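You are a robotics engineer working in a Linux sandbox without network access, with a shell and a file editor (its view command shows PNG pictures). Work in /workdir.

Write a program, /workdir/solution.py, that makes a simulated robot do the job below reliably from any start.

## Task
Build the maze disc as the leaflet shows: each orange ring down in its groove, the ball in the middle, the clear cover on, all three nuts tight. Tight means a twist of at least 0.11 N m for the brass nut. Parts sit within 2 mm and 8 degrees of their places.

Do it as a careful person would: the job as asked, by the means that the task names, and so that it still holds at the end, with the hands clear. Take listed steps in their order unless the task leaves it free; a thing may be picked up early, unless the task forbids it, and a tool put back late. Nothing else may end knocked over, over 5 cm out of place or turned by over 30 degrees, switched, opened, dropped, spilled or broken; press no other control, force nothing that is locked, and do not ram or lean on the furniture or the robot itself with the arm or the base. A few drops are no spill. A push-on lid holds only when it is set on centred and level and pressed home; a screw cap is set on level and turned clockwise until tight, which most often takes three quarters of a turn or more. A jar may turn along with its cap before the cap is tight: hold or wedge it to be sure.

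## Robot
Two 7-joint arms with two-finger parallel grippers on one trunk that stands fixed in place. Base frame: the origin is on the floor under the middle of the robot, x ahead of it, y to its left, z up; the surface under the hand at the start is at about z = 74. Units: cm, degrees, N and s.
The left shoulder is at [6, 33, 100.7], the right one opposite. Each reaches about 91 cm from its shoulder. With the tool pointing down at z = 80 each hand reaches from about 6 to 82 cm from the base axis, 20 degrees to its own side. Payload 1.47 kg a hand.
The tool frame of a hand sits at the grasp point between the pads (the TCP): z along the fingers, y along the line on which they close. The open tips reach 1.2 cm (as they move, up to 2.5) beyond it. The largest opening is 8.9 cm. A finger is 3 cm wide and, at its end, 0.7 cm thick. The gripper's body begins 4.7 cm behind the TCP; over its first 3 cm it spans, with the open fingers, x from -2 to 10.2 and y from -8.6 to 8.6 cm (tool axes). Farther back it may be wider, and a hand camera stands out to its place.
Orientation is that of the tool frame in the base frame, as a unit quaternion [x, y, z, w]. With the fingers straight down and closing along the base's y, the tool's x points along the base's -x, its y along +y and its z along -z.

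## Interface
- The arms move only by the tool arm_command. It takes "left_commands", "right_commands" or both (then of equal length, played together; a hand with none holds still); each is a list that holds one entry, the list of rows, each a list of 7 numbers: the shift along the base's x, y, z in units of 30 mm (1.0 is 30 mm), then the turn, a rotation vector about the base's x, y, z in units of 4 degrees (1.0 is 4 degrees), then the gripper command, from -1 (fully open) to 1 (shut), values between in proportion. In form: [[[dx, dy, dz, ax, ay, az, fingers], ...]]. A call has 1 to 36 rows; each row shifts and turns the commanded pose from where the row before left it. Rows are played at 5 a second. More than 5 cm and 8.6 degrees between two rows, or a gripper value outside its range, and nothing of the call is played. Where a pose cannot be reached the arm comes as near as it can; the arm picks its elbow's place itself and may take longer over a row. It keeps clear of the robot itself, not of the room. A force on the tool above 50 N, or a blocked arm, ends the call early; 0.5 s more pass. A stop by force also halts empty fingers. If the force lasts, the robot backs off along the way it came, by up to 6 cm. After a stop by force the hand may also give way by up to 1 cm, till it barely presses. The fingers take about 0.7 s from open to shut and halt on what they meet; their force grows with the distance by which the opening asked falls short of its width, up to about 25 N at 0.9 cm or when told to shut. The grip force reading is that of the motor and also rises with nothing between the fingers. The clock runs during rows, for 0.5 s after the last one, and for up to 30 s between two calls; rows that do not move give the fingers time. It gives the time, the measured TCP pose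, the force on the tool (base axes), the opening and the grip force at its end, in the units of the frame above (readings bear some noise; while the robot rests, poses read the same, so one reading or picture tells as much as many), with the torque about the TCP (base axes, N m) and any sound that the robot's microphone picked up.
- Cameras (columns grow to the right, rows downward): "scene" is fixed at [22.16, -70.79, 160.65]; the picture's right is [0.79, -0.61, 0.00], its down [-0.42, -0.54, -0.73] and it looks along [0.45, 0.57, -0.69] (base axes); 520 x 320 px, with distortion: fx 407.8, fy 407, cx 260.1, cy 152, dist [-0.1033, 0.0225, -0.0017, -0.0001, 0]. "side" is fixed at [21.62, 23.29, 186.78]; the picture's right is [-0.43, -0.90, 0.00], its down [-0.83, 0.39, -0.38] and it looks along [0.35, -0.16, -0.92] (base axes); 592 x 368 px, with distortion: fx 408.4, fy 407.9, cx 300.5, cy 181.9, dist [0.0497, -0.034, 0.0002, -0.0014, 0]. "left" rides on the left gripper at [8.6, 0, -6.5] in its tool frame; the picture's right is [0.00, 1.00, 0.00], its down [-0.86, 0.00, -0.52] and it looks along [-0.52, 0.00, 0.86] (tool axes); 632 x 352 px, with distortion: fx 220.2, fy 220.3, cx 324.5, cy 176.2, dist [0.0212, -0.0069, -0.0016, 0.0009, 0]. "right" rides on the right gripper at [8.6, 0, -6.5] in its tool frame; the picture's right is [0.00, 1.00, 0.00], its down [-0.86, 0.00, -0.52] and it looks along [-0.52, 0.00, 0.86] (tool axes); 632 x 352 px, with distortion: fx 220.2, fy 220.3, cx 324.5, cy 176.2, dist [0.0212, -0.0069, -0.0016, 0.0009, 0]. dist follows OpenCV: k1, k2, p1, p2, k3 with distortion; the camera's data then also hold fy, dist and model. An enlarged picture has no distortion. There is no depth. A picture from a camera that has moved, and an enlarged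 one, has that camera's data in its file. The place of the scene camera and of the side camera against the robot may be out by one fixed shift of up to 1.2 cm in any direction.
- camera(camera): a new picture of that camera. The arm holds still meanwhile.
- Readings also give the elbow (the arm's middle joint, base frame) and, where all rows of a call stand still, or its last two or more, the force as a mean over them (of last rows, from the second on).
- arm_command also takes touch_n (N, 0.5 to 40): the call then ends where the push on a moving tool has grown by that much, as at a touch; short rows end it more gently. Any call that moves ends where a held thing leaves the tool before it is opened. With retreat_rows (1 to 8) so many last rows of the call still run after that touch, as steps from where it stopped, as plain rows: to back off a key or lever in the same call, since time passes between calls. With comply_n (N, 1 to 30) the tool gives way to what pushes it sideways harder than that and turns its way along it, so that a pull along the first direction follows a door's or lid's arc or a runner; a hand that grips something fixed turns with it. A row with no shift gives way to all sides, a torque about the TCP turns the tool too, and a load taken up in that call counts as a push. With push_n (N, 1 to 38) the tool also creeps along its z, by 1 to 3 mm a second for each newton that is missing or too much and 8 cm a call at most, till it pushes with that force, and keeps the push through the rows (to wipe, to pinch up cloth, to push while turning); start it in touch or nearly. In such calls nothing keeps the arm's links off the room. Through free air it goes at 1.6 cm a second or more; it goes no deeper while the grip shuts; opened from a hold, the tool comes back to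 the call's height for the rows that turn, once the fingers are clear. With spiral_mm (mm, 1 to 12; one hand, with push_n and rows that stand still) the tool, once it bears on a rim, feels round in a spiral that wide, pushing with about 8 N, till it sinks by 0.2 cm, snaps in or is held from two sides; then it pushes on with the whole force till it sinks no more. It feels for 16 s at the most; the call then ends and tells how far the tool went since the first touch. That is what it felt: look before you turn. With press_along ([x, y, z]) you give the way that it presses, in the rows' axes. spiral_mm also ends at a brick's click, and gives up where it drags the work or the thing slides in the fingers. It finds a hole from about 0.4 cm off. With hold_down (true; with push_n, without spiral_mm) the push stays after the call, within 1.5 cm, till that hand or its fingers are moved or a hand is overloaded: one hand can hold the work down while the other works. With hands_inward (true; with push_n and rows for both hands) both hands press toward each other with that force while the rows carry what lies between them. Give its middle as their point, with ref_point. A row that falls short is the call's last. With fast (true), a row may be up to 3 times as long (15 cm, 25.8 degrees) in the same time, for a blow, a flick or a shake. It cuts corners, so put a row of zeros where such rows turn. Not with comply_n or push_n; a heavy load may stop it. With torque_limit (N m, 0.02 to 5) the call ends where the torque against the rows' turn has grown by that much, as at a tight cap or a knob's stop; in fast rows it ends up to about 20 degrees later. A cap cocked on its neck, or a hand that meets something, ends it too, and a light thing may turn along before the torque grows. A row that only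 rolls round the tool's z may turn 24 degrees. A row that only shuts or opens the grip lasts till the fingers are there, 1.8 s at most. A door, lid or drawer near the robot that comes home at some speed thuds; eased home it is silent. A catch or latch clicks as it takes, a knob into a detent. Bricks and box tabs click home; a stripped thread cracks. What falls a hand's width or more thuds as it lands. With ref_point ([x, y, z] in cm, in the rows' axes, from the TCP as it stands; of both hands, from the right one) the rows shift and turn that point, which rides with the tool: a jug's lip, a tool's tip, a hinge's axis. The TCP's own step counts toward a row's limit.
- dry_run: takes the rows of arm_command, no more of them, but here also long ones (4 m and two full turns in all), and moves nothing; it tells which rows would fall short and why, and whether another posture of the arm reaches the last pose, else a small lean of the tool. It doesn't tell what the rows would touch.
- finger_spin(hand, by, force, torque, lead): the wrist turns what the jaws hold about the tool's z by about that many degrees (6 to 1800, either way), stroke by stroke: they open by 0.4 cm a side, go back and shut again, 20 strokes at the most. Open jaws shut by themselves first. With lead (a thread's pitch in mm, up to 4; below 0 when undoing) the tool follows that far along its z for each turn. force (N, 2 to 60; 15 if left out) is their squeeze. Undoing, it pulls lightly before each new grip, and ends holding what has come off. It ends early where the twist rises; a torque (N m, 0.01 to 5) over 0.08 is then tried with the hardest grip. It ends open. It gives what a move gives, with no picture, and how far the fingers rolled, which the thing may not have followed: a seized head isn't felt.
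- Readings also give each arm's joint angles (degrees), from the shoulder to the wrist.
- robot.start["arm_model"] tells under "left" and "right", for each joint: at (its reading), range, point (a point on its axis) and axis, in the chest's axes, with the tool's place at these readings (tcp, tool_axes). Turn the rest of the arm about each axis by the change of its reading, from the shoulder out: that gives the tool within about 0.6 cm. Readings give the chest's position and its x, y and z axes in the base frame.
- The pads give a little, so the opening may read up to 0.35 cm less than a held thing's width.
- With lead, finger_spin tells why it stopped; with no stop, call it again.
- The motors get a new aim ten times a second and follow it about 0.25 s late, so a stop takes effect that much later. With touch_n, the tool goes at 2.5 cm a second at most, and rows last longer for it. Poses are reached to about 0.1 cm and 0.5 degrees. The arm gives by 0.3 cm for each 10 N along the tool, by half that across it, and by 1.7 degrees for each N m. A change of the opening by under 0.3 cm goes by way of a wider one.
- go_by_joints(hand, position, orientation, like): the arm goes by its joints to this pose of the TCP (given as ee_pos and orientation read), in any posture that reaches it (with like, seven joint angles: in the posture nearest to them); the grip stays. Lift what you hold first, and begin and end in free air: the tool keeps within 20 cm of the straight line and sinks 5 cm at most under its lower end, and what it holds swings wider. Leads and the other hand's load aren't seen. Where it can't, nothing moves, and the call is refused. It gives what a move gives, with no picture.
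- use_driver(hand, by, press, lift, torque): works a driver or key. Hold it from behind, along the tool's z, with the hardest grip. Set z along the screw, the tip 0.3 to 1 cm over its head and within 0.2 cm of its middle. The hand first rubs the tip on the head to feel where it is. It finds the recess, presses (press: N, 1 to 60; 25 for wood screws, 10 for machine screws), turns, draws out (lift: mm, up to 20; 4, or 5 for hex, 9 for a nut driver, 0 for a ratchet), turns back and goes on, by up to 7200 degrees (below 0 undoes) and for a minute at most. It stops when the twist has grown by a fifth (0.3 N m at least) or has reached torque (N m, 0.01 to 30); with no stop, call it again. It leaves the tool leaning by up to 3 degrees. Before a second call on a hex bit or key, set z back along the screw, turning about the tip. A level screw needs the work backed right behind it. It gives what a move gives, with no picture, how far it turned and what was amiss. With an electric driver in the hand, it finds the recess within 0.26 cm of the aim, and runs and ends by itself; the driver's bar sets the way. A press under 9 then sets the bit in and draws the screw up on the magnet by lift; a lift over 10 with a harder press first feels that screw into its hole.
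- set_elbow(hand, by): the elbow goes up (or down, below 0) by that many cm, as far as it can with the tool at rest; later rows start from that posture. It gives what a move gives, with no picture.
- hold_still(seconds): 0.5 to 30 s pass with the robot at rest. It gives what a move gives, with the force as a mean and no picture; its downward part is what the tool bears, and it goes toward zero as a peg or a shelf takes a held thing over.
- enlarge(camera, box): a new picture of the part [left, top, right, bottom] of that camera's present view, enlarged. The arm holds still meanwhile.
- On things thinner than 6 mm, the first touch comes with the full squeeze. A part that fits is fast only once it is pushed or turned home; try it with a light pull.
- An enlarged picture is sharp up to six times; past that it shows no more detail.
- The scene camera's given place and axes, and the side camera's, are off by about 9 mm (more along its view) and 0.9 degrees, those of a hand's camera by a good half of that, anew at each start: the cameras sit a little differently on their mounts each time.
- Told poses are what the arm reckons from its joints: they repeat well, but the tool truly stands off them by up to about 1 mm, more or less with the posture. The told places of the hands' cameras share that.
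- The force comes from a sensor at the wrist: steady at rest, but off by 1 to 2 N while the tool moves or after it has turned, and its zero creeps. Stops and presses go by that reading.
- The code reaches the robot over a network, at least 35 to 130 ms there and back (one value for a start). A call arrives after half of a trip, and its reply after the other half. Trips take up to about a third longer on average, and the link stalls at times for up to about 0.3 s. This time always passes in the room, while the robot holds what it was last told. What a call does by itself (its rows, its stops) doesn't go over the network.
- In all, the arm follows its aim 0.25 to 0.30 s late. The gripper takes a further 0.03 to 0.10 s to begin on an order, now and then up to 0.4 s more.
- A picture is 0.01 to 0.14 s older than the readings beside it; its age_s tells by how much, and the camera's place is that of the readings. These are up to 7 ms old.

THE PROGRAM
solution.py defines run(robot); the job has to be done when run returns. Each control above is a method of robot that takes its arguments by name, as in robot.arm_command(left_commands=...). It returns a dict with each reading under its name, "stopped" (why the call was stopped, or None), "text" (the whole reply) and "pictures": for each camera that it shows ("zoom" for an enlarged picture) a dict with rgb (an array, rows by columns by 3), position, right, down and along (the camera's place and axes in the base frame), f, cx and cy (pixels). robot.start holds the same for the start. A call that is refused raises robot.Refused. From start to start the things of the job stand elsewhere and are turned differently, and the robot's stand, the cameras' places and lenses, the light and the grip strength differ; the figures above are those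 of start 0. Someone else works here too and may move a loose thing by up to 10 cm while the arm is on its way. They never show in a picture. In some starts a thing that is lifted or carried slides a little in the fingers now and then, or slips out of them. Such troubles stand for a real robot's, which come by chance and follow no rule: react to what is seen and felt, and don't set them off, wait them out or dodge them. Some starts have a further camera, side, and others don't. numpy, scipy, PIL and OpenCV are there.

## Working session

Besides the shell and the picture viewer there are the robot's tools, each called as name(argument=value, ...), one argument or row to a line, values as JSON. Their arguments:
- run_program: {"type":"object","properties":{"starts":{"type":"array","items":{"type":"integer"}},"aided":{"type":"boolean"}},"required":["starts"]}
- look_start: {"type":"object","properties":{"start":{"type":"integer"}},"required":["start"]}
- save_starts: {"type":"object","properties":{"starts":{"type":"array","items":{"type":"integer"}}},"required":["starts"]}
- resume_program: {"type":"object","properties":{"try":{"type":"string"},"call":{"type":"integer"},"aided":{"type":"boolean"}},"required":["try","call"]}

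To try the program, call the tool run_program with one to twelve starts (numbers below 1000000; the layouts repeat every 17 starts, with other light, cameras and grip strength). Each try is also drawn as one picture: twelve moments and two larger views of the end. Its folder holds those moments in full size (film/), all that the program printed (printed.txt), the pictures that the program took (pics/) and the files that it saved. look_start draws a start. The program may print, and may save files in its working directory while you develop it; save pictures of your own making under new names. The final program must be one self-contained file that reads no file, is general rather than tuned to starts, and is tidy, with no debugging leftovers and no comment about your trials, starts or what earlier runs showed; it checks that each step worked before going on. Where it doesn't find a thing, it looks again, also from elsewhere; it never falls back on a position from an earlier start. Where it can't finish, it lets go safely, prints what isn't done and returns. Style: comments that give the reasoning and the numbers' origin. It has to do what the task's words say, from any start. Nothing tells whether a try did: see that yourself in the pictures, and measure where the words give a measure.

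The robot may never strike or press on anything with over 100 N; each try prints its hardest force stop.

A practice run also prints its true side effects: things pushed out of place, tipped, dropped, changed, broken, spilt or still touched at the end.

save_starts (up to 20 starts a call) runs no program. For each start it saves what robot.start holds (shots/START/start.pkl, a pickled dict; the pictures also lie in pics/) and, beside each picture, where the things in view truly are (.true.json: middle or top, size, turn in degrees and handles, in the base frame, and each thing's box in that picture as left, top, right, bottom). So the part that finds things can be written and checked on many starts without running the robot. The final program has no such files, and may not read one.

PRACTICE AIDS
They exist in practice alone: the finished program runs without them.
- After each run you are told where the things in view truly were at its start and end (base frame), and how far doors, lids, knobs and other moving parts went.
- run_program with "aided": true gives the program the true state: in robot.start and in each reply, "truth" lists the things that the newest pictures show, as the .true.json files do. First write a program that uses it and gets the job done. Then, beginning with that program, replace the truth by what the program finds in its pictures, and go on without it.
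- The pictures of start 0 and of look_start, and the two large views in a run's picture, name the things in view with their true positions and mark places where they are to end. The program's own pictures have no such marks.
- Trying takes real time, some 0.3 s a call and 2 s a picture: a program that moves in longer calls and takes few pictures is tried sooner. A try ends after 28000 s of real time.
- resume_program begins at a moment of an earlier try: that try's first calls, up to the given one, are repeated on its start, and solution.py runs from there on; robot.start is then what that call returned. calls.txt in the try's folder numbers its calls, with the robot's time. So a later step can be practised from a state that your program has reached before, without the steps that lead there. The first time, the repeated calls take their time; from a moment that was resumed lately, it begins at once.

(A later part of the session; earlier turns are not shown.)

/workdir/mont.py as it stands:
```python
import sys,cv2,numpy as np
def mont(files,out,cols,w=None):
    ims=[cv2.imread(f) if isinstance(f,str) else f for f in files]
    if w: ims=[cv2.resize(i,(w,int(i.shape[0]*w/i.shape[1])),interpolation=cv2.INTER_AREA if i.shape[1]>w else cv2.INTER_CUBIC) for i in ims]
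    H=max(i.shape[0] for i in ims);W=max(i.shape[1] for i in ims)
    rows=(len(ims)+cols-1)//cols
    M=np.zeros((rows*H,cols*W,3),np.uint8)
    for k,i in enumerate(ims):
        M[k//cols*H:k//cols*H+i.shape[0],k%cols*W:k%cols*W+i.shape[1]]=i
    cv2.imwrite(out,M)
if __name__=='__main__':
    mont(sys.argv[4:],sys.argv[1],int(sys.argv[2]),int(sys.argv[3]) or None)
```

```bash
cd /workdir && cat src/80_job.py; cat dev/ed.py; cat dev/h.py; cat dev/rec.py
```

```text
# ------------------------------------------------------------------------------ the job
class Job(Hands):
    """The leaflet's steps, each followed by its check."""

    # ---- getting ready
    def find_dish(self):
        """Its middle, to about 2 cm. If the arms hide it, they move aside, and then look along the table."""
        def views():
            yield from (View(picture) for picture in self.link.robot.start["pictures"].values())
            for arm in self.arms:
                self.park(arm)
            yield View(self.link.call("camera", camera="scene")["pictures"]["scene"])
            for y in (15, 40, -15, -40):
                point = np.array([58.0, y, TABLE_GUESS])
                arm = self.nearest_arm(point)
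                self.travel(arm, arm.facing(point, 40, 25))
                yield arm.look()

        for view in views():
            centre, score = spot_dish(view, TABLE_GUESS + FLOOR_HEIGHT)
            print("  dish", centre, score)  #D
            if score > 0.7:
                return centre
        raise Hopeless("the dish is nowhere to be seen")

    def views_of_dish(self, arm, centre, stations):
        views = []
        arm.set_fingers(FULL_OPENING, wait=False)
        for winding, lean, distance in stations:
            pose = arm.facing(centre, distance, winding, lean)
            while arm.slack(pose) < 2:
                pose = pose.shifted(radial(bearing(arm.shoulder - centre)))
            self.travel(arm, pose)
            views.append(arm.look_at(around(centre, RIM_RADII[1] + 1.5, RIM_HEIGHT)))
        return views

    def feel_floor(self, arm, centre):
        """The height of the dish's floor, halfway out, where the shut fingers span the grooves."""
        point = centre + 4.5 * radial(bearing(arm.shoulder - centre)) + (3 + fingertip(0)) * UP
        arm.set_fingers(0, wait=False)
        self.travel(arm, Pose.tool(point, arm.yaw_for(point, 30)))
        if not arm.advance(6, newtons=3):
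            raise Hopeless("the dish's floor is not where it seems to be")
        return arm.pose.p[2] - fingertip(0)

    def calibrate_builder(self, centre):
        """Returns the dish's pose as the builder's calibrated camera has it."""
        arm = self.builder
        # Four rolls tell the camera's shift from the dish's; two leans tell its height from its pitch.
        views = self.views_of_dish(arm, centre, ((25, 0, 21), (110, 0, 21), (200, 0, 21), (290, 0, 21),
                                                 (180, -20, 21), (25, 15, 22)))
        centre = np.r_[align_dish(views[0], centre).p[:2], centre[2]]
        centre[2] = self.feel_floor(arm, centre)
        arm.mount, dish, share = calibrate(views, Pose.level(centre), np.array([3, 3, 0.02, 30]))
        print("  calibrated", arm.side, arm.mount, dish.p, dish.yaw, share)  #D
        if share < 0.7:
            raise Hopeless("the dish's grooves cannot be made out")
        return dish

    def prepare(self):
        """Calibrate both hand cameras on the empty dish, and find the parts."""
        dish = Pose.level(self.find_dish())
        for arm in self.arms:
            arm.raise_elbow()
        # The farthest stud is only just within reach, so the exact place decides which arm builds.
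        for _ in self.arms:
            if self.builder is not self.nearest_arm(dish.p):
                self.builder = self.nearest_arm(dish.p)
                dish = self.calibrate_builder(dish.p)
        self.bench.set_dish(dish)
        helper = next(arm for arm in self.arms if arm is not self.builder)
        views = self.views_of_dish(helper, dish.p, ((25, 8, 26), (60, 8, 26), (110, 0, 26)))
        helper.mount = calibrate(views, dish, np.array([0.05, 0.05, 0.05, 0.1]))[0]
        print("  calibrated", helper.side, helper.mount)  #D
        self.survey()
        print("  survey", [(part.name, None if part.missing else part.pose.p) for part in self.bench.parts], self.link.readings["clock"])  #D
        print("  leaflets", np.array(self.bench.leaflets).round().tolist())  #D

    # ---- what all steps share
    def present(self, part, height):
        """Hold the part that high over its seat, knowing how it sits in the fingers.

        It is measured over the plain table, since one orange ring cannot be told from another
        behind it. Over the dish a look confirms that it has not slid since.
        Returns that look and the seat in the dish's frame.
        """
        arm, bench = self.builder, self.bench
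        load, plain = arm.load, arm.pose
        for _ in range(4):
            held = part.gauge(arm, load.held, bench.rings_beside(part))
            off = load.grip.hand @ held if held else None
            print("    gauge", held and (off.p * 10, turn_vector(off.R)))  #D
            if held is None or apart(off.p, (0, 0)) > part.leeway[0] or off.tilt > part.leeway[1]:
                raise Trouble(f"the {part.name} has slid in the fingers")
            load.held = held
            cost, seat = self.seat_for(part, load.grip, held.inverse())
            if not np.isfinite(cost):
                raise Trouble(f"the {part.name} cannot be put in as it is held")
            self.travel(arm, seat.shifted(height * UP) @ held.inverse())
            view = arm.look_at(part.outline(arm.pose @ held, 0.5), part.outline(seat, 2.0))
            if part.shows_at(view.without(bench.rings_beside(part)), view.tool @ held):
                return view, bench.dish.inverse() @ seat
            self.travel(arm, plain)
        raise Trouble(f"the {part.name} keeps sliding in the fingers")

    def press_home(self, seat, drop, circles):
        """Lower the load onto its seat from drop cm above. While it rides on an edge, press lightly
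        and move it in ever wider circles, each a radius and a twist. True once it is within 1 mm."""
        arm = self.builder
        hand = seat @ arm.load.held.inverse()
        arm.settle(hand.shifted(drop * UP))
        arm.advance(drop + 0.5, newtons=5, step=0.1)
        print("    touch", hand.error_to(arm.pose) * [10, 10, 10, 1, 1, 1], arm.reading("ft_force"))  #D
        for radius, twist in [(0, 0), *circles]:
            phase = np.arange(0.0, 721.0, 40.0) if radius else np.zeros(4)
            path = np.c_[radius * radial(phase), np.zeros((len(phase), 2)), twist * np.sin(np.radians(1.5 * phase))]
            why = arm.play(np.diff(path, axis=0, prepend=0, append=0), push_n=6,
                           ref_point=((arm.pose @ arm.load.held).p - arm.pose.p).tolist())
            print("    circle", radius, why, hand.error_to(arm.pose) * [10, 10, 10, 1, 1, 1], arm.reading("ft_force"))  #D
            if why:
                raise Trouble(f"the {arm.load.part.name} could not be pressed in ({why})")
            if (arm.pose @ arm.load.held).p[2] < seat.p[2] + 0.1:
                return True
        return False

    # ---- the steps
    def fit_ring(self, ring):
        arm, bench = self.builder, self.bench
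        # 2.4 cm up, its foot clears the rings that are in.
        view, seat = self.present(ring, 2.4)
        # The dish has a little play on its plate. Seen beside the ring, the arm's own error drops out too.
        view = view.without([(ring, view.tool @ arm.load.held), *bench.rings_beside(ring)])
        dish, share = fit_pose(DISH.edges, [view], bench.dish, np.array([0.1, 0.1, 0.01, 0.01, 0.01, 0.3]), (0.2, 0.1))
        print("    dish", bench.dish.error_to(dish) * [10, 10, 10, 1, 1, 1], share)  #D
        if share > 0.6:
            bench.dish = Pose.level([*dish.p[:2], bench.dish.p[2]], dish.yaw)
        twist = np.degrees(0.05 / ring.radius)
        if not self.press_home(bench.dish @ seat, GROOVE_DEPTH + 0.2, [(0.05 * k, twist * k) for k in (1, 2, 3, 4)]):
            raise Trouble(f"the {ring.name} does not drop into its groove")
        self.let_go(arm, arm.load.grip.narrow)
        self.check_ring(ring, bench.dish @ seat)

    def check_ring(self, ring, seat):
        """Two looks from opposite sides tell its height: out of the groove it stands 3 mm higher."""
        arm, views = self.builder, []
        arm.set_fingers(FULL_OPENING, wait=False)
        for winding in sorted((30, 200), key=lambda winding: abs(winding - arm.wound())):
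            self.travel(arm, arm.facing(seat.p, 20, winding, -8))
            views.append(arm.look_at(ring.outline(seat, 1.0)).without(self.bench.rings_beside(ring)))
        ring.pose, share = fit_pose(ring.upper_edges, views, seat, FREE, (0.16, 0.16, 0.12, 0.08))
        off = seat.inverse() @ ring.pose
        highest = off(around(np.zeros(3), ring.radius))[:, 2].max()
        print("    check", off.p * 10, turn_vector(off.R), highest * 10, share)  #D
        if share < 0.6 or highest > GROOVE_DEPTH / 2 or apart(off.p, (0, 0)) > 0.15:
            raise Trouble(f"the {ring.name} is not down in its groove")
        ring.pose = seat

    def drop_ball(self, ball):
        """The fingers do not fit inside the smallest ring, so the ball falls the last 1.6 cm."""
        arm, bench = self.builder, self.bench
        seat = bench.dish @ self.present(ball, 2.0)[1]
        arm.settle(seat @ arm.load.held.inverse())
        self.let_go(arm, 2.0)
        pocket = bench.dish.shifted(-POCKET_DEPTH * UP)
        self.look_down(arm, pocket.p, 19)
        pose = ball.measure(arm.look_at(ball.outline(pocket, 2.0)), pocket)
        print("    ball", pose and (pose.p - pocket.p) * 10)  #D
        if pose is None or apart(pose.p, pocket.p) > 0.18:
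            raise Hopeless("the ball is not in the middle")
        ball.pose = pose

    def set_cover(self, cover):
        arm, bench = self.builder, self.bench
        above_studs = STUD_TOP - RIM_HEIGHT + 0.3
        seat = bench.dish @ self.present(cover, above_studs + 1.5)[1]
        if not self.press_home(seat, above_studs, [(0.1 * k, 0.7 * k) for k in (1, 2, 3)]):
            raise Trouble("the cover does not drop over the studs")
        self.let_go(arm, arm.load.grip.opening)
        view = arm.look()
        pose, share = fit_pose(cover.edges, [view], seat, FREE * NO_YAW, (0.6, 0.3, 0.15, 0.1))
        print("    cover check", seat.error_to(pose) * [10, 10, 10, 1, 1, 1], share)  #D
        cover.pose = seat

    def screw_on(self, nut):
        arm, bench = self.builder, self.bench
        view, seat = self.present(nut, 3.0)
        seat, tip = bench.dish @ seat, bench.dish(nut.stud)
        seen = find_stud(view, tip)
        shift = 0 * tip if seen is None else seen - tip
        seat = seat.shifted(shift)
        arm.settle(seat.at_height(tip[2] + 0.3) @ arm.load.held.inverse())
        arm.advance(1.0, newtons=3, step=0.1)
        print("    touch", ((arm.pose @ arm.load.held).p - tip - shift) * 10)  #D
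        why = arm.play(np.zeros((3, 6)), push_n=6, spiral_mm=2)
        print("    spiral", why, ((arm.pose @ arm.load.held).p - tip - shift) * 10)  #D
        held, arm.load, nut.pose = arm.load.held, None, seat
        why = None
        # A call makes about three turns; the stud has thread for about six.
        for _ in range(5):
            # Half as much again as the 0.11 N m asked for, since the wrist's reading is rough.
            reply = self.link.call("finger_spin", hand=arm.side, by=1800, torque=0.17, lead=STUD_PITCH_MM)
            why = reply["stopped"]
            print("    spin", why, reply.get("fingers rolled"), ((arm.pose @ held).p - seat.p) * 10, reply.get("sound"), np.array(arm.reading("joint angles")))  #D
            if why:
                break
        arm.set_fingers(3.2)
        arm.go(bench.over(arm.pose), step=1.0)
        pose = nut.measure_aloft(arm.look_at(nut.outline(seat, 1.5)), seat)
        print("    nut check", pose and seat.error_to(pose) * [10, 10, 10, 1, 1, 1])  #D
        if pose is None:
            nut.missing = True
            raise Trouble(f"{nut.name} is not on its stud")
        if "torque asked" not in (why or "") or abs(pose.p[2] - seat.p[2]) > 0.2:
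            raise Hopeless(f"{nut.name} did not come tight on the cover ({why})")

    def complete(self, part, step):
        """Do one step, with fresh attempts after a slip, a missed grip or a failed check."""
        for _ in range(6):
            try:
                self.recover()
                self.fetch(part)
                step(part)
                part.fitted = True
                print(f"FITTED {part.name} t={self.link.readings['clock']}")  #D
                return
            except Trouble as trouble:
                print(f"Trying again: {trouble}.")
        raise Hopeless(f"the {part.name} could not be fitted in six attempts")

    def build(self):
        bench = self.bench
        self.prepare()
        for ring in bench.rings:
            self.complete(ring, self.fit_ring)
        self.complete(bench.ball, self.drop_ball)
        self.complete(bench.cover, self.set_cover)
        for nut in bench.nuts:
            self.complete(nut, self.screw_on)

    def leave(self):
        """Set down whatever is still held, and take both hands away."""
        for action in (self.recover, *(functools.partial(self.park, arm) for arm in self.arms)):
            with contextlib.suppress(Trouble):
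                action()


def run(robot):
    job = Job(robot)
    try:
        job.build()
    except (Trouble, Hopeless) as reason:
        print(f"Stopped: {reason}.")
    job.leave()
    undone = [part.name for part in job.bench.parts if not part.fitted]
    print(f"Not fitted: {', '.join(undone)}." if undone else "The maze disc is built and its nuts are tight.")
def sub(p,*pairs):
    p='/workdir/src/'+p; s=open(p).read()
    for a,b in pairs:
        if isinstance(a,tuple):
            i=s.index(a[0]); j=s.index(a[1],i) if a[1] else len(s); s=s[:i]+b+s[j:]
        else:
            assert s.count(a)==1,(p,s.count(a),a); s=s.replace(a,b)
    open(p,'w').write(s)
from rp import *
import core
from core import *
class Run:
    def __init__(s,d):
        s.d=d; s.R=records(d); L=open(f'/workdir/runs/{d}/log.txt').read()
        s.log=L; s.mount={'left':np.zeros(6),'right':np.zeros(6)}
        for side,x in re.findall(r'calibrated (\w+) \[([^\]]*)\]',L): s.mount[side]=np.array(x.split(),float)
        g=re.findall(r'calibrated (?:\w+ )?\[[^\]]*\] \[([^\]]*)\] (\S+)',L)
        if g: s.dish=Pose.level(np.array(g[-1][0].split(),float),float(g[-1][1]))
        m=[np.array(x.split(),float) for x in re.findall(r'calibrated \[([^\]]*)\]',L)]
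        if len(m)>1: s.mount=dict(zip(('left','right'),m if [k['camera'] for n,k,r in s.R if n=='enlarge'][0]=='left' else m[::-1]))
        s.start=int(d.split('start')[1].split('_')[0])
    def V(s,i):
        side=s.R[i][1]['camera']; j=i
        while side+'_finger_gap' not in s.R[j][2]: j-=1
        v=View(pic(s.R[i][2]),s.mount[side],s.R[j][2][side+'_finger_gap']); v.side=side; return v
    def clock(s,i):
        while 'clock' not in s.R[i][2]: i-=1
        return s.R[i][2]['clock']
    def fitted(s): return {n:float(t) for n,t in re.findall(r'FITTED (.*) t=(\S+)',s.log)}
    def show(s,I,cols=3,w=632,out='/workdir/dev/o.png'): os.system(f'cd /workdir; python3 mont.py {out} {cols} {w} '+' '.join(list(s.R[i][2]['pictures'].values())[0]['file'] for i in I))
    def calls(s,t0,t1,side='left'):
        for i,(n,k,r) in enumerate(s.R):
            if i and t0<=s.clock(i)<=t1:
                if 'left_ee_pos' not in r: print(i,n); continue
                rows=k.get(side+'_commands',[[]])[0]
                print(i,n[:6],r['clock'],len(rows),rows and round(rows[-1][6],2),{a:b for a,b in k.items() if a in('touch_n','push_n','spiral_mm')} or '',r[side+'_ee_pos'],r[side+'_finger_gap'],r[side+'_grip_force'],r[side+'_ft_force'],r.get('sound') or '',(r['stopped'] or '')[:70])
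    def pics(s,kind=None): return [i for i,(n,k,r) in enumerate(s.R) if i and r.get('pictures') and (kind is None or n==kind)]
def overlay(v,e,pose,k=2):
    im=cv2.resize(bgr(v),None,fx=k,fy=k,interpolation=cv2.INTER_CUBIC)
    ok=abs(e.misfit(pose))<max(.05,.8/e.scale)
    dots(im,e.pixels[ok],(255,0,0),k); dots(im,e.pixels[~ok],(255,0,255),k); return im
def surveys():
    for d in sorted(glob.glob('/workdir/runs/01[12]_start*')):
        r=Run(os.path.basename(d)); r.notes=pickle.load(open(d+'/notes.pkl','rb')); yield r


# ======================= development wrapper (not part of the solution)
import pickle as _pk, time as _time
np.set_printoptions(precision=2, suppress=True, linewidth=160)
class _Rec:
    def __init__(s, robot):
        s._r = robot; s.start = robot.start; s.Refused = robot.Refused; s._n = 0
        s._f = open('rec.pkl', 'wb'); s._dump('start', {}, robot.start)
    def _dump(s, name, kw, r):
        r = dict(r)
        if 'pictures' in r:
            r['pictures'] = {k: {**p, 'rgb': cv2.imencode('.png', p['rgb'], [cv2.IMWRITE_PNG_COMPRESSION, 1])[1] if name == 'start' else None} for k, p in r['pictures'].items()}
        _pk.dump((name, kw, r), s._f); s._f.flush()
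    def __getattr__(s, name):
        fn = getattr(s._r, name)
        def call(**kw):
            r = fn(**kw); s._n += 1; s._dump(name, kw, r); return r
        return call
_run = run
def run(robot):
    _run(_Rec(robot))
import builtins as _b
def print(*a):
    with open('log.txt','a') as f: _b.print(*a, file=f)
```

```bash
cd /workdir && ls; ls dev | head -80; ls runs | tail -30; ls runs/013_start52; sed -n 1,200p runs/013_start52/log.txt | cut -c1-170 | grep -v "share\|identify" | head -120
```

```text
__pycache__
dev
mk.sh
mont.py
pics
runs
shots
solution.py
src
start0
tr.py
a.txt
b.txt
bad.pkl
bare.png
base.py
cap010.pkl
core.py
e1.py
e2.py
e3.py
e4.py
e5.py
e6.py
e7.py
ed.py
h.py
m1.py
m2.py
m3.py
m4.py
o.png
r1.py
r2.py
r3.py
r4.py
rec.py
rp.py
s1.py
s10.py
s11.py
s12.py
s13.py
s2.py
s3.py
s4.py
s5.py
s6.py
s7.py
s8.py
s9.py
small0.pkl
small1.pkl
t1.py
t2.py
t3.py
t4.py
vis.py
x0.png
x003.npy
x1.png
x2.png
x3.png
011_start22
011_start23
011_start24
011_start25
011_start26
011_start27
011_start28
011_start29
012_start30
012_start31
012_start32
012_start33
012_start34
012_start35
012_start37
012_start38
012_start43
012_start46
013_start51
013_start52
013_start53
013_start54
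013_start55
013_start56
013_start57
013_start58
013_start59
013_start60
013_start61
013_start62
calls.txt
film
film.png
log.txt
pics
printed.txt
rec.pkl
solution.py
  dish [61.6  0.8 75.5] 0.998494
  calibrated left [-0.19 -0.51  1.27 -0.66 -0.53  0.19] [60.52  1.99 75.5 ] -0.44246851509285573 0.9956482593037215
  calibrated right [ 0.02 -0.21 -0.59 -0.02 -0.27  0.55]
      cover 0.5696827 0.9883720930232558 [52.16 27.97 75.23] 0.36329933832080935
  survey [('largest ring', array([ 51.54, -19.8 ,  74.1 ])), ('large ring', array([ 82.87, -28.18,  74.  ])), ('small ring', array([71.96, 31.17, 74.03])), ('smallest rin
  leaflets [[77.0, 62.0, 72.0], [79.0, -19.0, 29.0], [77.0, -inf, -68.0], [77.0, 72.0, inf]]
  take largest ring left at [ 49.19 -12.96  77.34] lean 0 winding 66 slack 9.4 t=146.7
    look (array([ 51.55, -19.72,  74.08]), np.float64(-111.2), np.float64(0.0), array([ 0.14,  0.76, -0.13])) [  31.1   40.8   21.2   83.6  -16.    58.7 -105.1]
      settle 0.67/0.25 0.79/0.45 0.72/0.54 0.67/0.31
      settle 0.64/0.46 0.68/0.25 0.63/0.31 0.92/0.31
    grip False 0.48 0.5393965778820586 26.6 [ 0.51 -0.39 -0.62]
    gauge (array([-0.06, -0.07, -0.93]), array([ 0.12, -0.13, -0.45]))
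    shows at 0.8526645768025078 0.3645003554145386
    dish [ 0.33 -0.19 -0.02 -0.   -0.01 -0.01] 0.9986013986013986
      settle 0.17/0.35 0.34/0.34 0.75/0.45 0.48/0.38
    touch [ 0.5   0.17 -0.9   0.2  -0.15  0.28] [-0.2, -0.4, 0.5]
    circle 0 None [ 0.7   0.07 -1.    0.2  -0.15  0.28] [-3.0, 1.5, 6.3]
      settle 1.85/0.00 1.83/0.20 0.65/0.59 1.82/0.28
    check [-0.15 -0.08 -0.2 ] [-0.1   0.1   0.53] -0.02264446669429137 0.9776609724047306
FITTED largest ring t=205.0
  take large ring right at [ 80.14 -32.73  77.32] lean -10 winding 213 slack 1.8 t=222.6
    look (array([ 82.98, -28.13,  74.12]), np.float64(-163.0), np.float64(0.1), array([1.13, 0.56, 1.21])) [-157.7  -64.1  136.8   53.7   36.1   65.    21.5]
      settle 0.70/0.23 0.56/0.29 0.81/0.24 1.01/0.30
      settle 0.51/0.13 0.38/0.13
    grip False 0.56 0.5920063897804342 27.0 [ 0.02 -0.05 -0.17]
  put down large ring [ 58.52 -20.01  74.  ] -153
      settle 0.25/0.00
  take large ring left at [ 54.64 -16.4   77.26] lean 0 winding 92 slack 3.1 t=255.5
    look (array([ 58.95, -20.19,  74.07]), np.float64(-159.5), np.float64(0.0), array([ 4.32, -1.76,  0.71])) [ 34.2  57.2  22.3  54.7 -19.3  71.2 -79.8]
  take large ring left at [ 54.86 -16.81  77.33] lean 0 winding 96 slack 2.7 t=275.8
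    look (array([ 58.96, -20.18,  74.07]), np.float64(-159.5), np.float64(0.0), array([ 0.04,  0.04, -0.02])) [ 35.2  58.2  21.4  52.9 -19.1  71.7 -76.3]
      settle 0.40/0.36 0.77/0.21 0.62/0.46 0.85/0.35
      settle 0.38/0.21
    grip False 0.6 0.5920063897804342 27.1 [-0.14 -0.09 -0.24]
    gauge (array([-0.14, -0.34, -0.17]), array([ 0.12, -0.17,  0.56]))
    shows at 0.8963730569948186 0.13317703144400106
    dish [-0.15 -0.77  0.32 -0.   -0.01  0.18] 0.9859437751004017
      settle 1.11/0.22 0.74/0.16 0.61/0.22 0.99/0.55
    touch [-0.29 -0.41 -0.26 -0.22 -0.13 -0.13] [-0.4, 0.0, 0.6]
    circle 0 None [-0.19 -0.71 -0.26 -0.12 -0.17 -0.02] [-3.2, 1.4, 6.5]
      settle 3.56/0.00 0.94/0.11 0.59/0.57 0.57/0.16
    check [-0.06 -0.04 -0.59] [ 0.01 -0.04  0.27] -0.5506732239033253 0.9978021978021978
FITTED large ring t=319.3
  take small ring left at [71.96 31.17 76.81] lean 0 winding 234 slack 6.5 t=321.7
    look (array([71.97, 31.13, 74.04]), np.float64(-167.4), np.float64(0.0), array([ 0.14, -0.38,  0.1 ])) [  9.2  46.1 -11.4  72.7   8.7  62.1  49.7]
      settle 0.99/0.16 0.53/0.57 0.51/0.17 0.79/0.17
      settle 0.38/0.17
    grip False 7.32 7.4 27.9 [-0.27 -0.22  0.05]
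    gauge (array([0.94, 0.72, 0.02]), array([ 0.19, -0.06,  0.09]))
    shows at 0.911504424778761 0.5597060475026646
    dish [-0.29  0.14 -0.15  0.   -0.02 -0.06] 0.9908256880733946
      settle 0.23/0.31 0.34/0.43 0.29/0.52 0.26/0.32
    touch [-0.2  -0.53 -0.53 -0.01 -0.09  0.24] [-0.6, -0.3, 0.6]
    circle 0 None [-0.1  -0.63 -0.53 -0.01 -0.09  0.12] [-3.5, 1.6, 6.9]
      settle 2.52/0.11 1.63/0.00 0.83/0.16 0.73/0.11
    check [-0.31 -0.2  -0.21] [0.14 0.14 0.13] -0.08480592711601105 0.9881305637982196
FITTED small ring t=374.1
  take smallest ring right at [ 55.62 -42.41  77.46] lean 0 winding 198 slack 22.0 t=390.1
    look (array([ 55.67, -42.5 ,  74.01]), np.float64(-49.2), np.float64(0.0), array([ 0.55, -0.95,  0.14])) [ -9.6  16.6  -1.3 119.    0.7  44.1  17.4]
      settle 0.79/0.19 0.79/0.19 0.79/0.42 0.41/0.38
      settle 0.30/0.49 0.22/0.41 0.26/0.38 1.31/0.19
    grip False 3.52 3.6 27.8 [-0.65  0.45 -1.15]
  put down smallest ring [ 48.52 -12.01  74.  ] -12
      settle 0.34/0.00
  take smallest ring left at [ 48.52 -12.01  77.47] lean 0 winding 234 slack 10.5 t=425.8
    look (array([ 48.55, -12.  ,  74.05]), np.float64(-11.9), np.float64(0.6), array([0.25, 0.12, 0.45])) [ 30.6  38.4  20.8  87.8 -15.5  56.6  63.8]
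      settle 0.76/0.19 0.21/0.50 0.30/0.39 0.22/0.19
      settle 0.62/0.40 0.39/0.19
    grip False 3.52 3.6 28.5 [-0.1  -0.41  0.21]
    gauge (array([-0.85, -0.38,  0.16]), array([ 0.39, -0.12,  0.43]))
    shows at 0.8285714285714286 0.21900593934035417
    dish [-0.05 -0.08 -0.16 -0.   -0.    0.2 ] 0.981651376146789
      settle 1.36/0.19 0.59/0.18 0.80/0.57 0.87/0.18
    touch [ 0.9  -0.19  2.7  -0.17 -0.22  0.15] [-0.6, -0.2, 0.5]
    circle 0 None [ 1.3  -0.39  2.7  -0.08 -0.09  0.15] [-1.6, 0.8, 5.8]
    circle 0.05 None [-0.3  -0.19 -0.9  -0.23  0.12  0.02] [-1.4, -0.7, 1.4]
      settle 0.37/0.00
    check [ 0.06  0.74 -0.15] [ 1.21 -1.32  0.52] 0.34999864211864207 0.9497206703910615
FITTED smallest ring t=487.1
  take ball right at [ 69.16 -18.26  76.78] lean 0 winding 133 slack 7.6 t=507.3
    look (array([ 69.25, -18.32,  74.  ]), np.float64(0.0), np.float64(0.0), array([ 0.89, -0.61,  0.  ])) [ -8.1  46.9  31.4  76.9 -25.3  63.  -33.4]
      settle 0.81/0.41 0.30/0.10
      settle 0.17/0.10
    grip False 1.2 1.2 28.1 [-0.14 -0.06 -0.07]
  put down ball [ 48.52 -10.01  74.  ] 15
      settle 0.17/0.00
  take ball left at [ 48.52 -10.01  76.78] lean 0 winding 121 slack 12.0 t=537.0
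    look (array([48.49, -9.94, 74.  ]), np.float64(15.3), np.float64(0.0), array([-0.28,  0.68,  0.  ])) [ 26.   36.1  24.1  92.2 -17.2  55.2 -48.7]
      settle 0.77/0.18 1.20/0.37 0.80/0.45 0.84/0.23
      settle 0.50/0.39 0.87/0.51 0.60/0.45 0.60/0.39
    grip False 1.2 1.2 28.0 [-0.25  0.17  0.83]
    gauge (array([0.22, 0.73, 0.05]), array([-0.27, -0.24, -0.16]))
    shows at None
    gauge (array([0.22, 0.73, 0.05]), array([-0.27, -0.24, -0.16]))
    shows at None
    gauge (array([0.51, 1.13, 0.63]), array([-0.27, -0.24, -0.16]))
Trying again: the ball has slid in the fingers.
  put down ball [48.49 -9.94 74.  ] 15
      settle 0.22/0.00
  take ball left at [48.49 -9.94 76.78] lean 0 winding 121 slack 12.1 t=600.2
    look (array([ 48.46, -10.05,  74.  ]), np.float64(15.3), np.float64(0.0), array([-0.34, -1.05,  0.  ])) [ 25.3  36.3  24.9  92.1 -17.   55.4 -49.3]
      settle 0.67/0.39 0.97/0.41 1.01/0.39 0.82/0.36
      settle 1.06/0.52 0.58/0.39 0.89/0.45 0.91/0.28
    grip False 1.2 1.2 28.0 [-0.19  0.52  0.73]
    gauge (array([-0.05,  0.25,  0.51]), array([-0.21, -0.09,  0.16]))
    shows at None
    gauge (array([-0.05,  0.25,  0.51]), array([-0.21, -0.09,  0.16]))
    shows at None
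    gauge (array([-0.05,  0.25,  0.51]), array([-0.21, -0.09,  0.16]))
    shows at None
    gauge (array([-0.05,  0.25,  0.51]), array([-0.21, -0.09,  0.16]))
    shows at None
```

```bash
cd /workdir && ls start0/pics; ls runs/013_start52/pics | tail -5; cat runs/013_start52/printed.txt | tail -30; ls dev/*.png; cat dev/r1.py
```

```text
000_left.json
000_left.png
000_right.json
000_right.png
000_scene.json
000_scene.png
000_side.json
000_side.png
497_zoom.png
500_zoom.json
500_zoom.png
502_zoom.json
502_zoom.png
dev/bare.png
dev/o.png
dev/x0.png
dev/x1.png
dev/x2.png
dev/x3.png
from h import *
core.print=lambda *a:None
for st in sys.argv[2:]:
    r=Run(f'{sys.argv[1]}_start{st}'); F=r.fitted()
    for k,ring in enumerate(RINGS):
        if ring.name not in F: continue
        I=[i for i in r.pics() if r.clock(i)<=F[ring.name]+.05][-2:]
        out=[]
        for q in RINGS[:k+1]:
            seat=r.dish@q.seats[0]; V=[r.V(i).without([(o,r.dish@o.seats[0]) for o in RINGS[:k+1] if o is not q]) for i in I]
            p,sh=fit_pose(q.upper_edges,V,seat,FREE,(.16,.16,.12,.08)); off=seat.inverse()@p
            out.append('%5.1f(%.2f)'%(off(around(np.zeros(3),q.radius))[:,2].max()*10,sh))
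        print(st,ring.name.ljust(14),I,*out)
```

View /workdir/runs/013_start52/film.png

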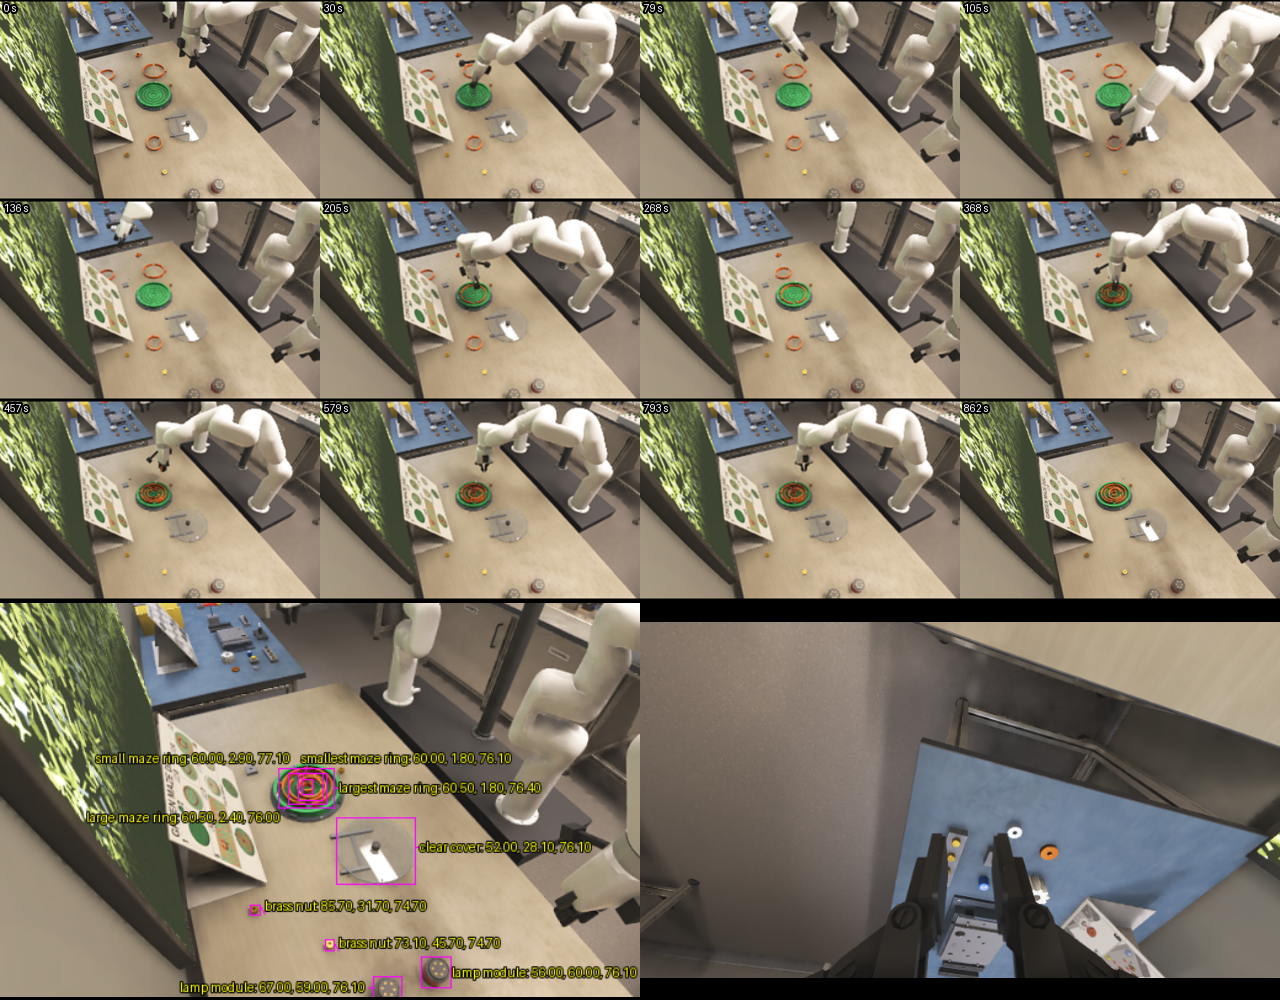

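```bash
cd /workdir && ls runs/001*/pics | head -40; ls runs/002*/pics | head -30; ls pics | head
```

```text
000_left.json
000_left.png
000_right.json
000_right.png
000_scene.json
000_scene.png
000_side.json
000_side.png
001_zoom.json
001_zoom.png
002_zoom.json
002_zoom.png
003_zoom.json
003_zoom.png
004_zoom.json
004_zoom.png
005_zoom.json
005_zoom.png
006_zoom.json
006_zoom.png
007_zoom.json
007_zoom.png
008_right.json
008_right.pngls: cannot access 'runs/001*/pics': No such file or directory
```

```bash
cd /workdir && ls runs | head -20; ls pics | wc -l; ls runs/002*/pics | grep png | head -40
```

```text
002_start0
003_start0
004_start0
005_start0
005_start2
006_start1
006_start11
006_start13
006_start14
006_start15
006_start16
006_start3
006_start4
006_start5
006_start6
006_start7
006_start9
007_start0
008_start0
009_start0
0
000_left.png
000_right.png
000_scene.png
000_side.png
001_zoom.png
002_zoom.png
003_zoom.png
004_zoom.png
005_zoom.png
006_zoom.png
007_zoom.png
008_right.png
```

```bash
cd /workdir && python3 mont.py dev/o.png 3 632 runs/002_start0/pics/00[1-8]_*.png
```

```text
(no output)
```

View /workdir/dev/o.png

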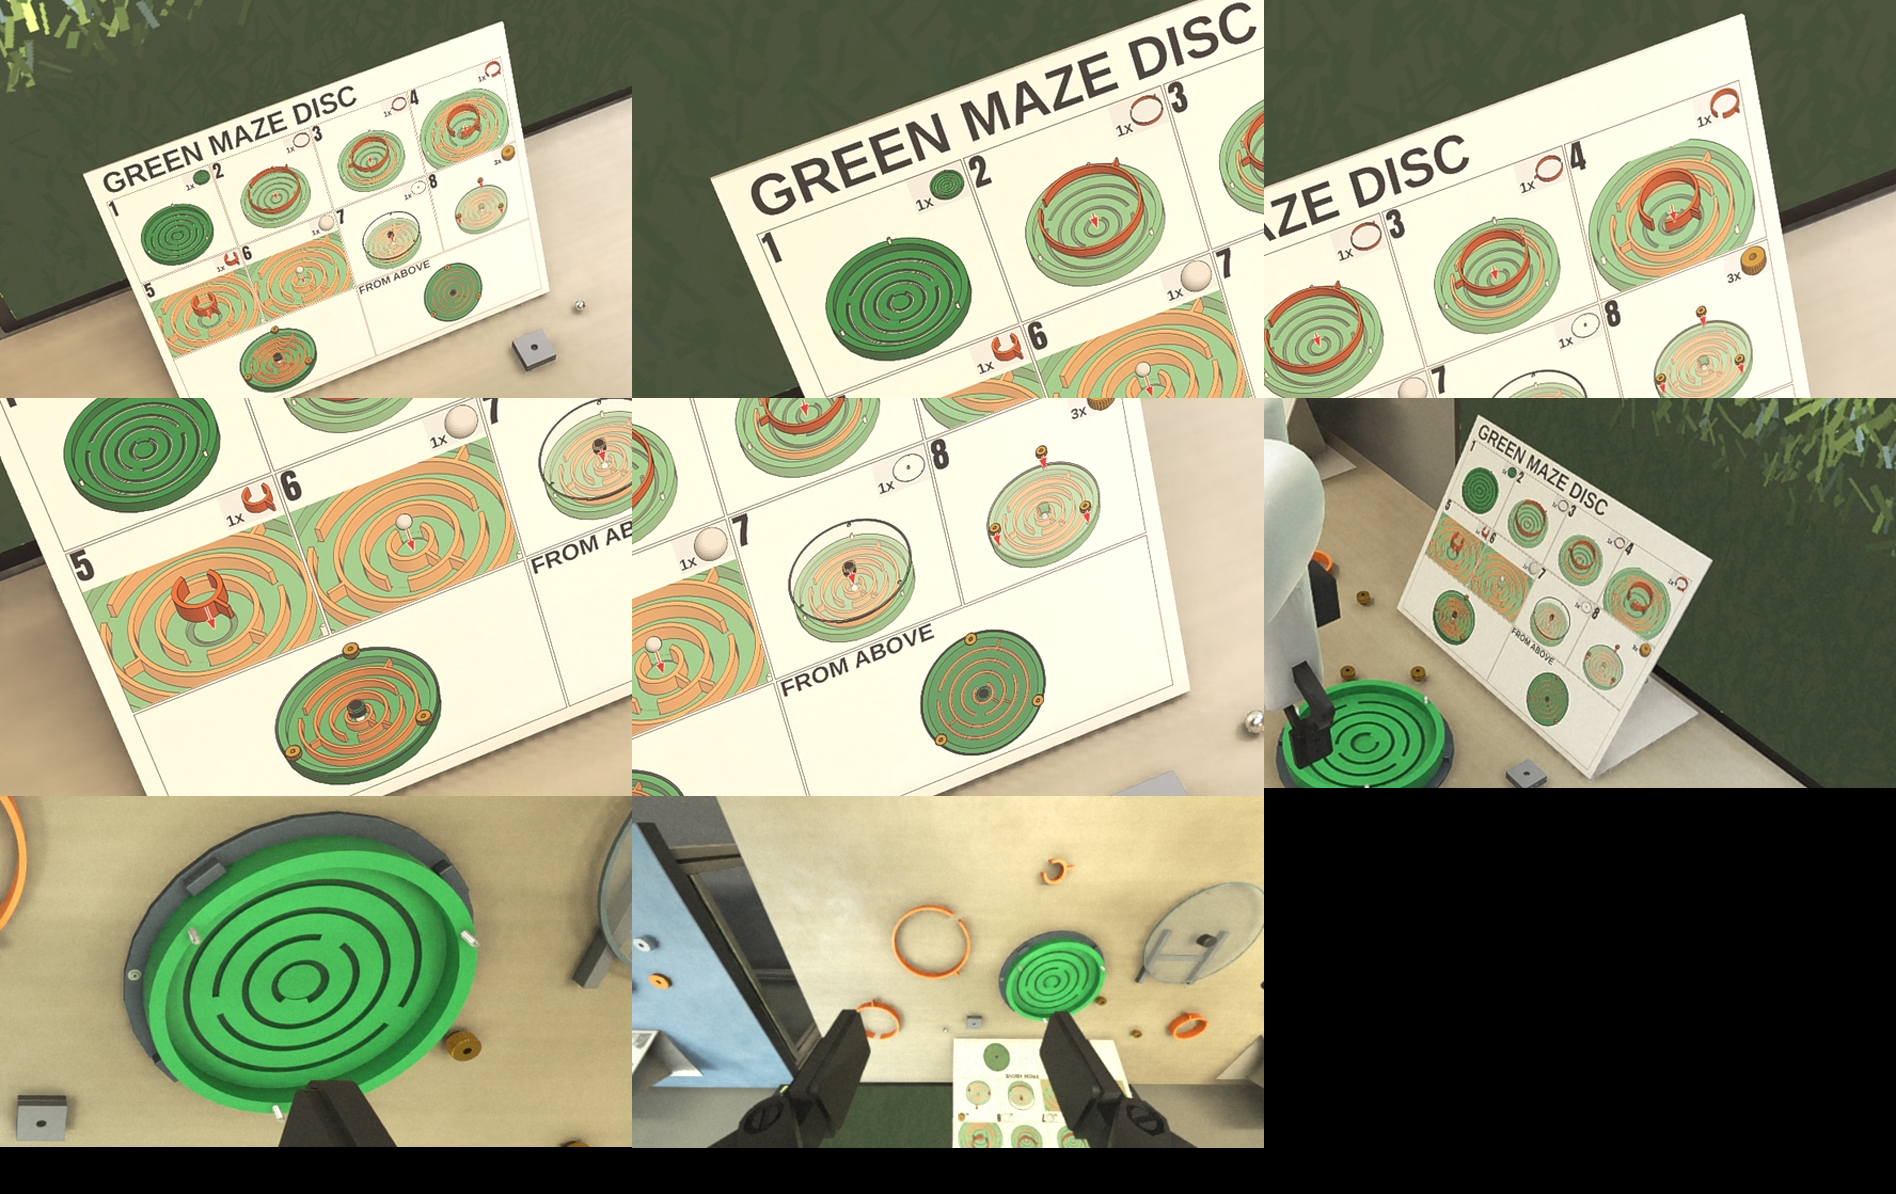

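```bash
cd /workdir && grep -v "identify\|settle\|leaflets\|survey" runs/013_start54/log.txt | cut -c1-150 | sed -n '/take largest/,$p' | head -24; echo ....; grep -v "identify\|settle" runs/013_start51/log.txt | cut -c1-130 | grep -B16 "keeps sliding" | head -20; echo ...;  grep -v "identify\|settle" runs/013_start62/log.txt | cut -c1-130 | grep -B16 "ring keeps sliding" | head -20
```

```text
  take largest ring left at [ 36.64 -19.57  77.24] lean 0 winding 152 slack 11.6 t=153.4
      ring share 0.8957055214723927
    look (array([ 43.75, -19.19,  74.02]), np.float64(82.3), np.float64(0.0), array([-1.14,  0.83,  0.35])) [ 40.   36.9  24.8  91.3 -17.6  55.6 -17.1
    grip False 0.52 0.5393965778820586 26.0 [ 0.24 -0.02 -0.26]
      ring aloft share 0.8660436137071651
    gauge (array([ 0.49, -0.44, -0.59]), array([-0.1 , -0.74, -0.39]))
    shows at 0.541033434650456 1.596192312710264
      ring aloft share 0.8579545454545454
    gauge (array([-0.49, -0.18, -4.77]), array([ 1.26, -0.1 ,  0.03]))
    shows at 0.9093484419263456 0.13265041273049225
    dish [ 0.21  0.03  0.52  0.01 -0.01 -0.11] 0.9970282317979198
    touch [ 0.61  0.21 -0.12 -0.15 -0.01  0.21] [0.0, -0.1, 0.4]
    circle 0 None [ 0.61  0.11 -0.22 -0.06  0.07  0.21] [-2.4, 1.3, 5.9]
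    check [-0.53  0.47  1.84] [ 0.02 -1.65  0.43] 3.944372229108385 0.7986928104575164
Trying again: the largest ring is not down in its groove.
  take largest ring left at [59.05  9.01 78.77] lean 0 winding 215 slack 14.1 t=217.3
      ring share 0.5097613882863341
      ring share 0.37748344370860926
      ring share 0.5767543859649122
    look None [ 34.7  30.3 -11.1  98.9   4.6  51.6  32.8]
      ring share 0.33666666666666667
      ring share 0.8314606741573034
  take largest ring left at [66.47  5.99 78.69] lean 0 winding 147 slack 6.4 t=238.6
      ring share 0.2905982905982906
....
  take large ring left at [ 45.65 -19.22  77.2 ] lean 0 winding 224 slack 6.9 t=259.9
      ring share 0.952112676056338
    look (array([ 46.42, -13.93,  74.02]), np.float64(22.7), np.float64(0.1), array([-0.66,  0.49,  0.8 ])) [ 38.3  46.3  21.7  74
    grip False 0.57 0.5920063897804342 27.3 [ 0.58 -0.18  0.47]
      ring aloft share 0.973568281938326
    gauge (array([-0.67,  0.98,  0.02]), array([0.19, 0.33, 1.81]))
    shows at 0.9764705882352941 1.1136729572113317
      ring aloft share 0.9781659388646288
    gauge (array([-0.67,  0.89,  0.1 ]), array([0.16, 0.34, 1.82]))
    shows at 0.9644970414201184 1.0707153204524538
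      ring aloft share 0.9780701754385965
    gauge (array([-0.66,  0.99,  0.04]), array([0.22, 0.34, 1.81]))
    shows at 0.9651162790697675 1.1855325273721327
      ring aloft share 0.9736842105263158
    gauge (array([-0.66,  1.01,  0.01]), array([0.23, 0.34, 1.78]))
    shows at 0.9704142011834319 1.1656234886261527
Trying again: the large ring keeps sliding in the fingers.
--
      ball aloft share 0.55979073
    gauge (array([ 0.59, -0.13, -0.18]), array([-0.15,  0.29,  0.01]))
...
  take small ring left at [72.62 36.65 76.85] lean 0 winding 195 slack 5.7 t=465.8
      ring share 0.9607142857142857
    look (array([72.74, 36.72, 74.06]), np.float64(-101.2), np.float64(0.0), array([ 1.18,  0.65, -0.14])) [  4.1  47.7 -11.3  69.
    grip False 7.36 7.4 28.0 [-0.38  0.09 -0.55]
      ring aloft share 0.8796680497925311
    gauge (array([ 0.36, -1.14, -0.61]), array([-0.1 , -0.  , -0.36]))
    shows at 0.9292929292929293 1.341847232154489
      ring aloft share 0.8921161825726142
    gauge (array([ 0.25, -0.95, -0.83]), array([ 0.89,  0.56, -0.35]))
    shows at 0.9690721649484536 1.257064021523113
      ring aloft share 0.875
    gauge (array([ 0.25, -0.97, -0.84]), array([ 0.87,  0.56, -0.35]))
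    shows at 0.9587628865979382 1.3150037493798148
      ring aloft share 0.8755186721991701
    gauge (array([ 0.24, -0.93, -0.85]), array([ 0.89,  0.59, -0.34]))
    shows at 0.9583333333333334 1.3078408422175636
Trying again: the small ring keeps sliding in the fingers.
```

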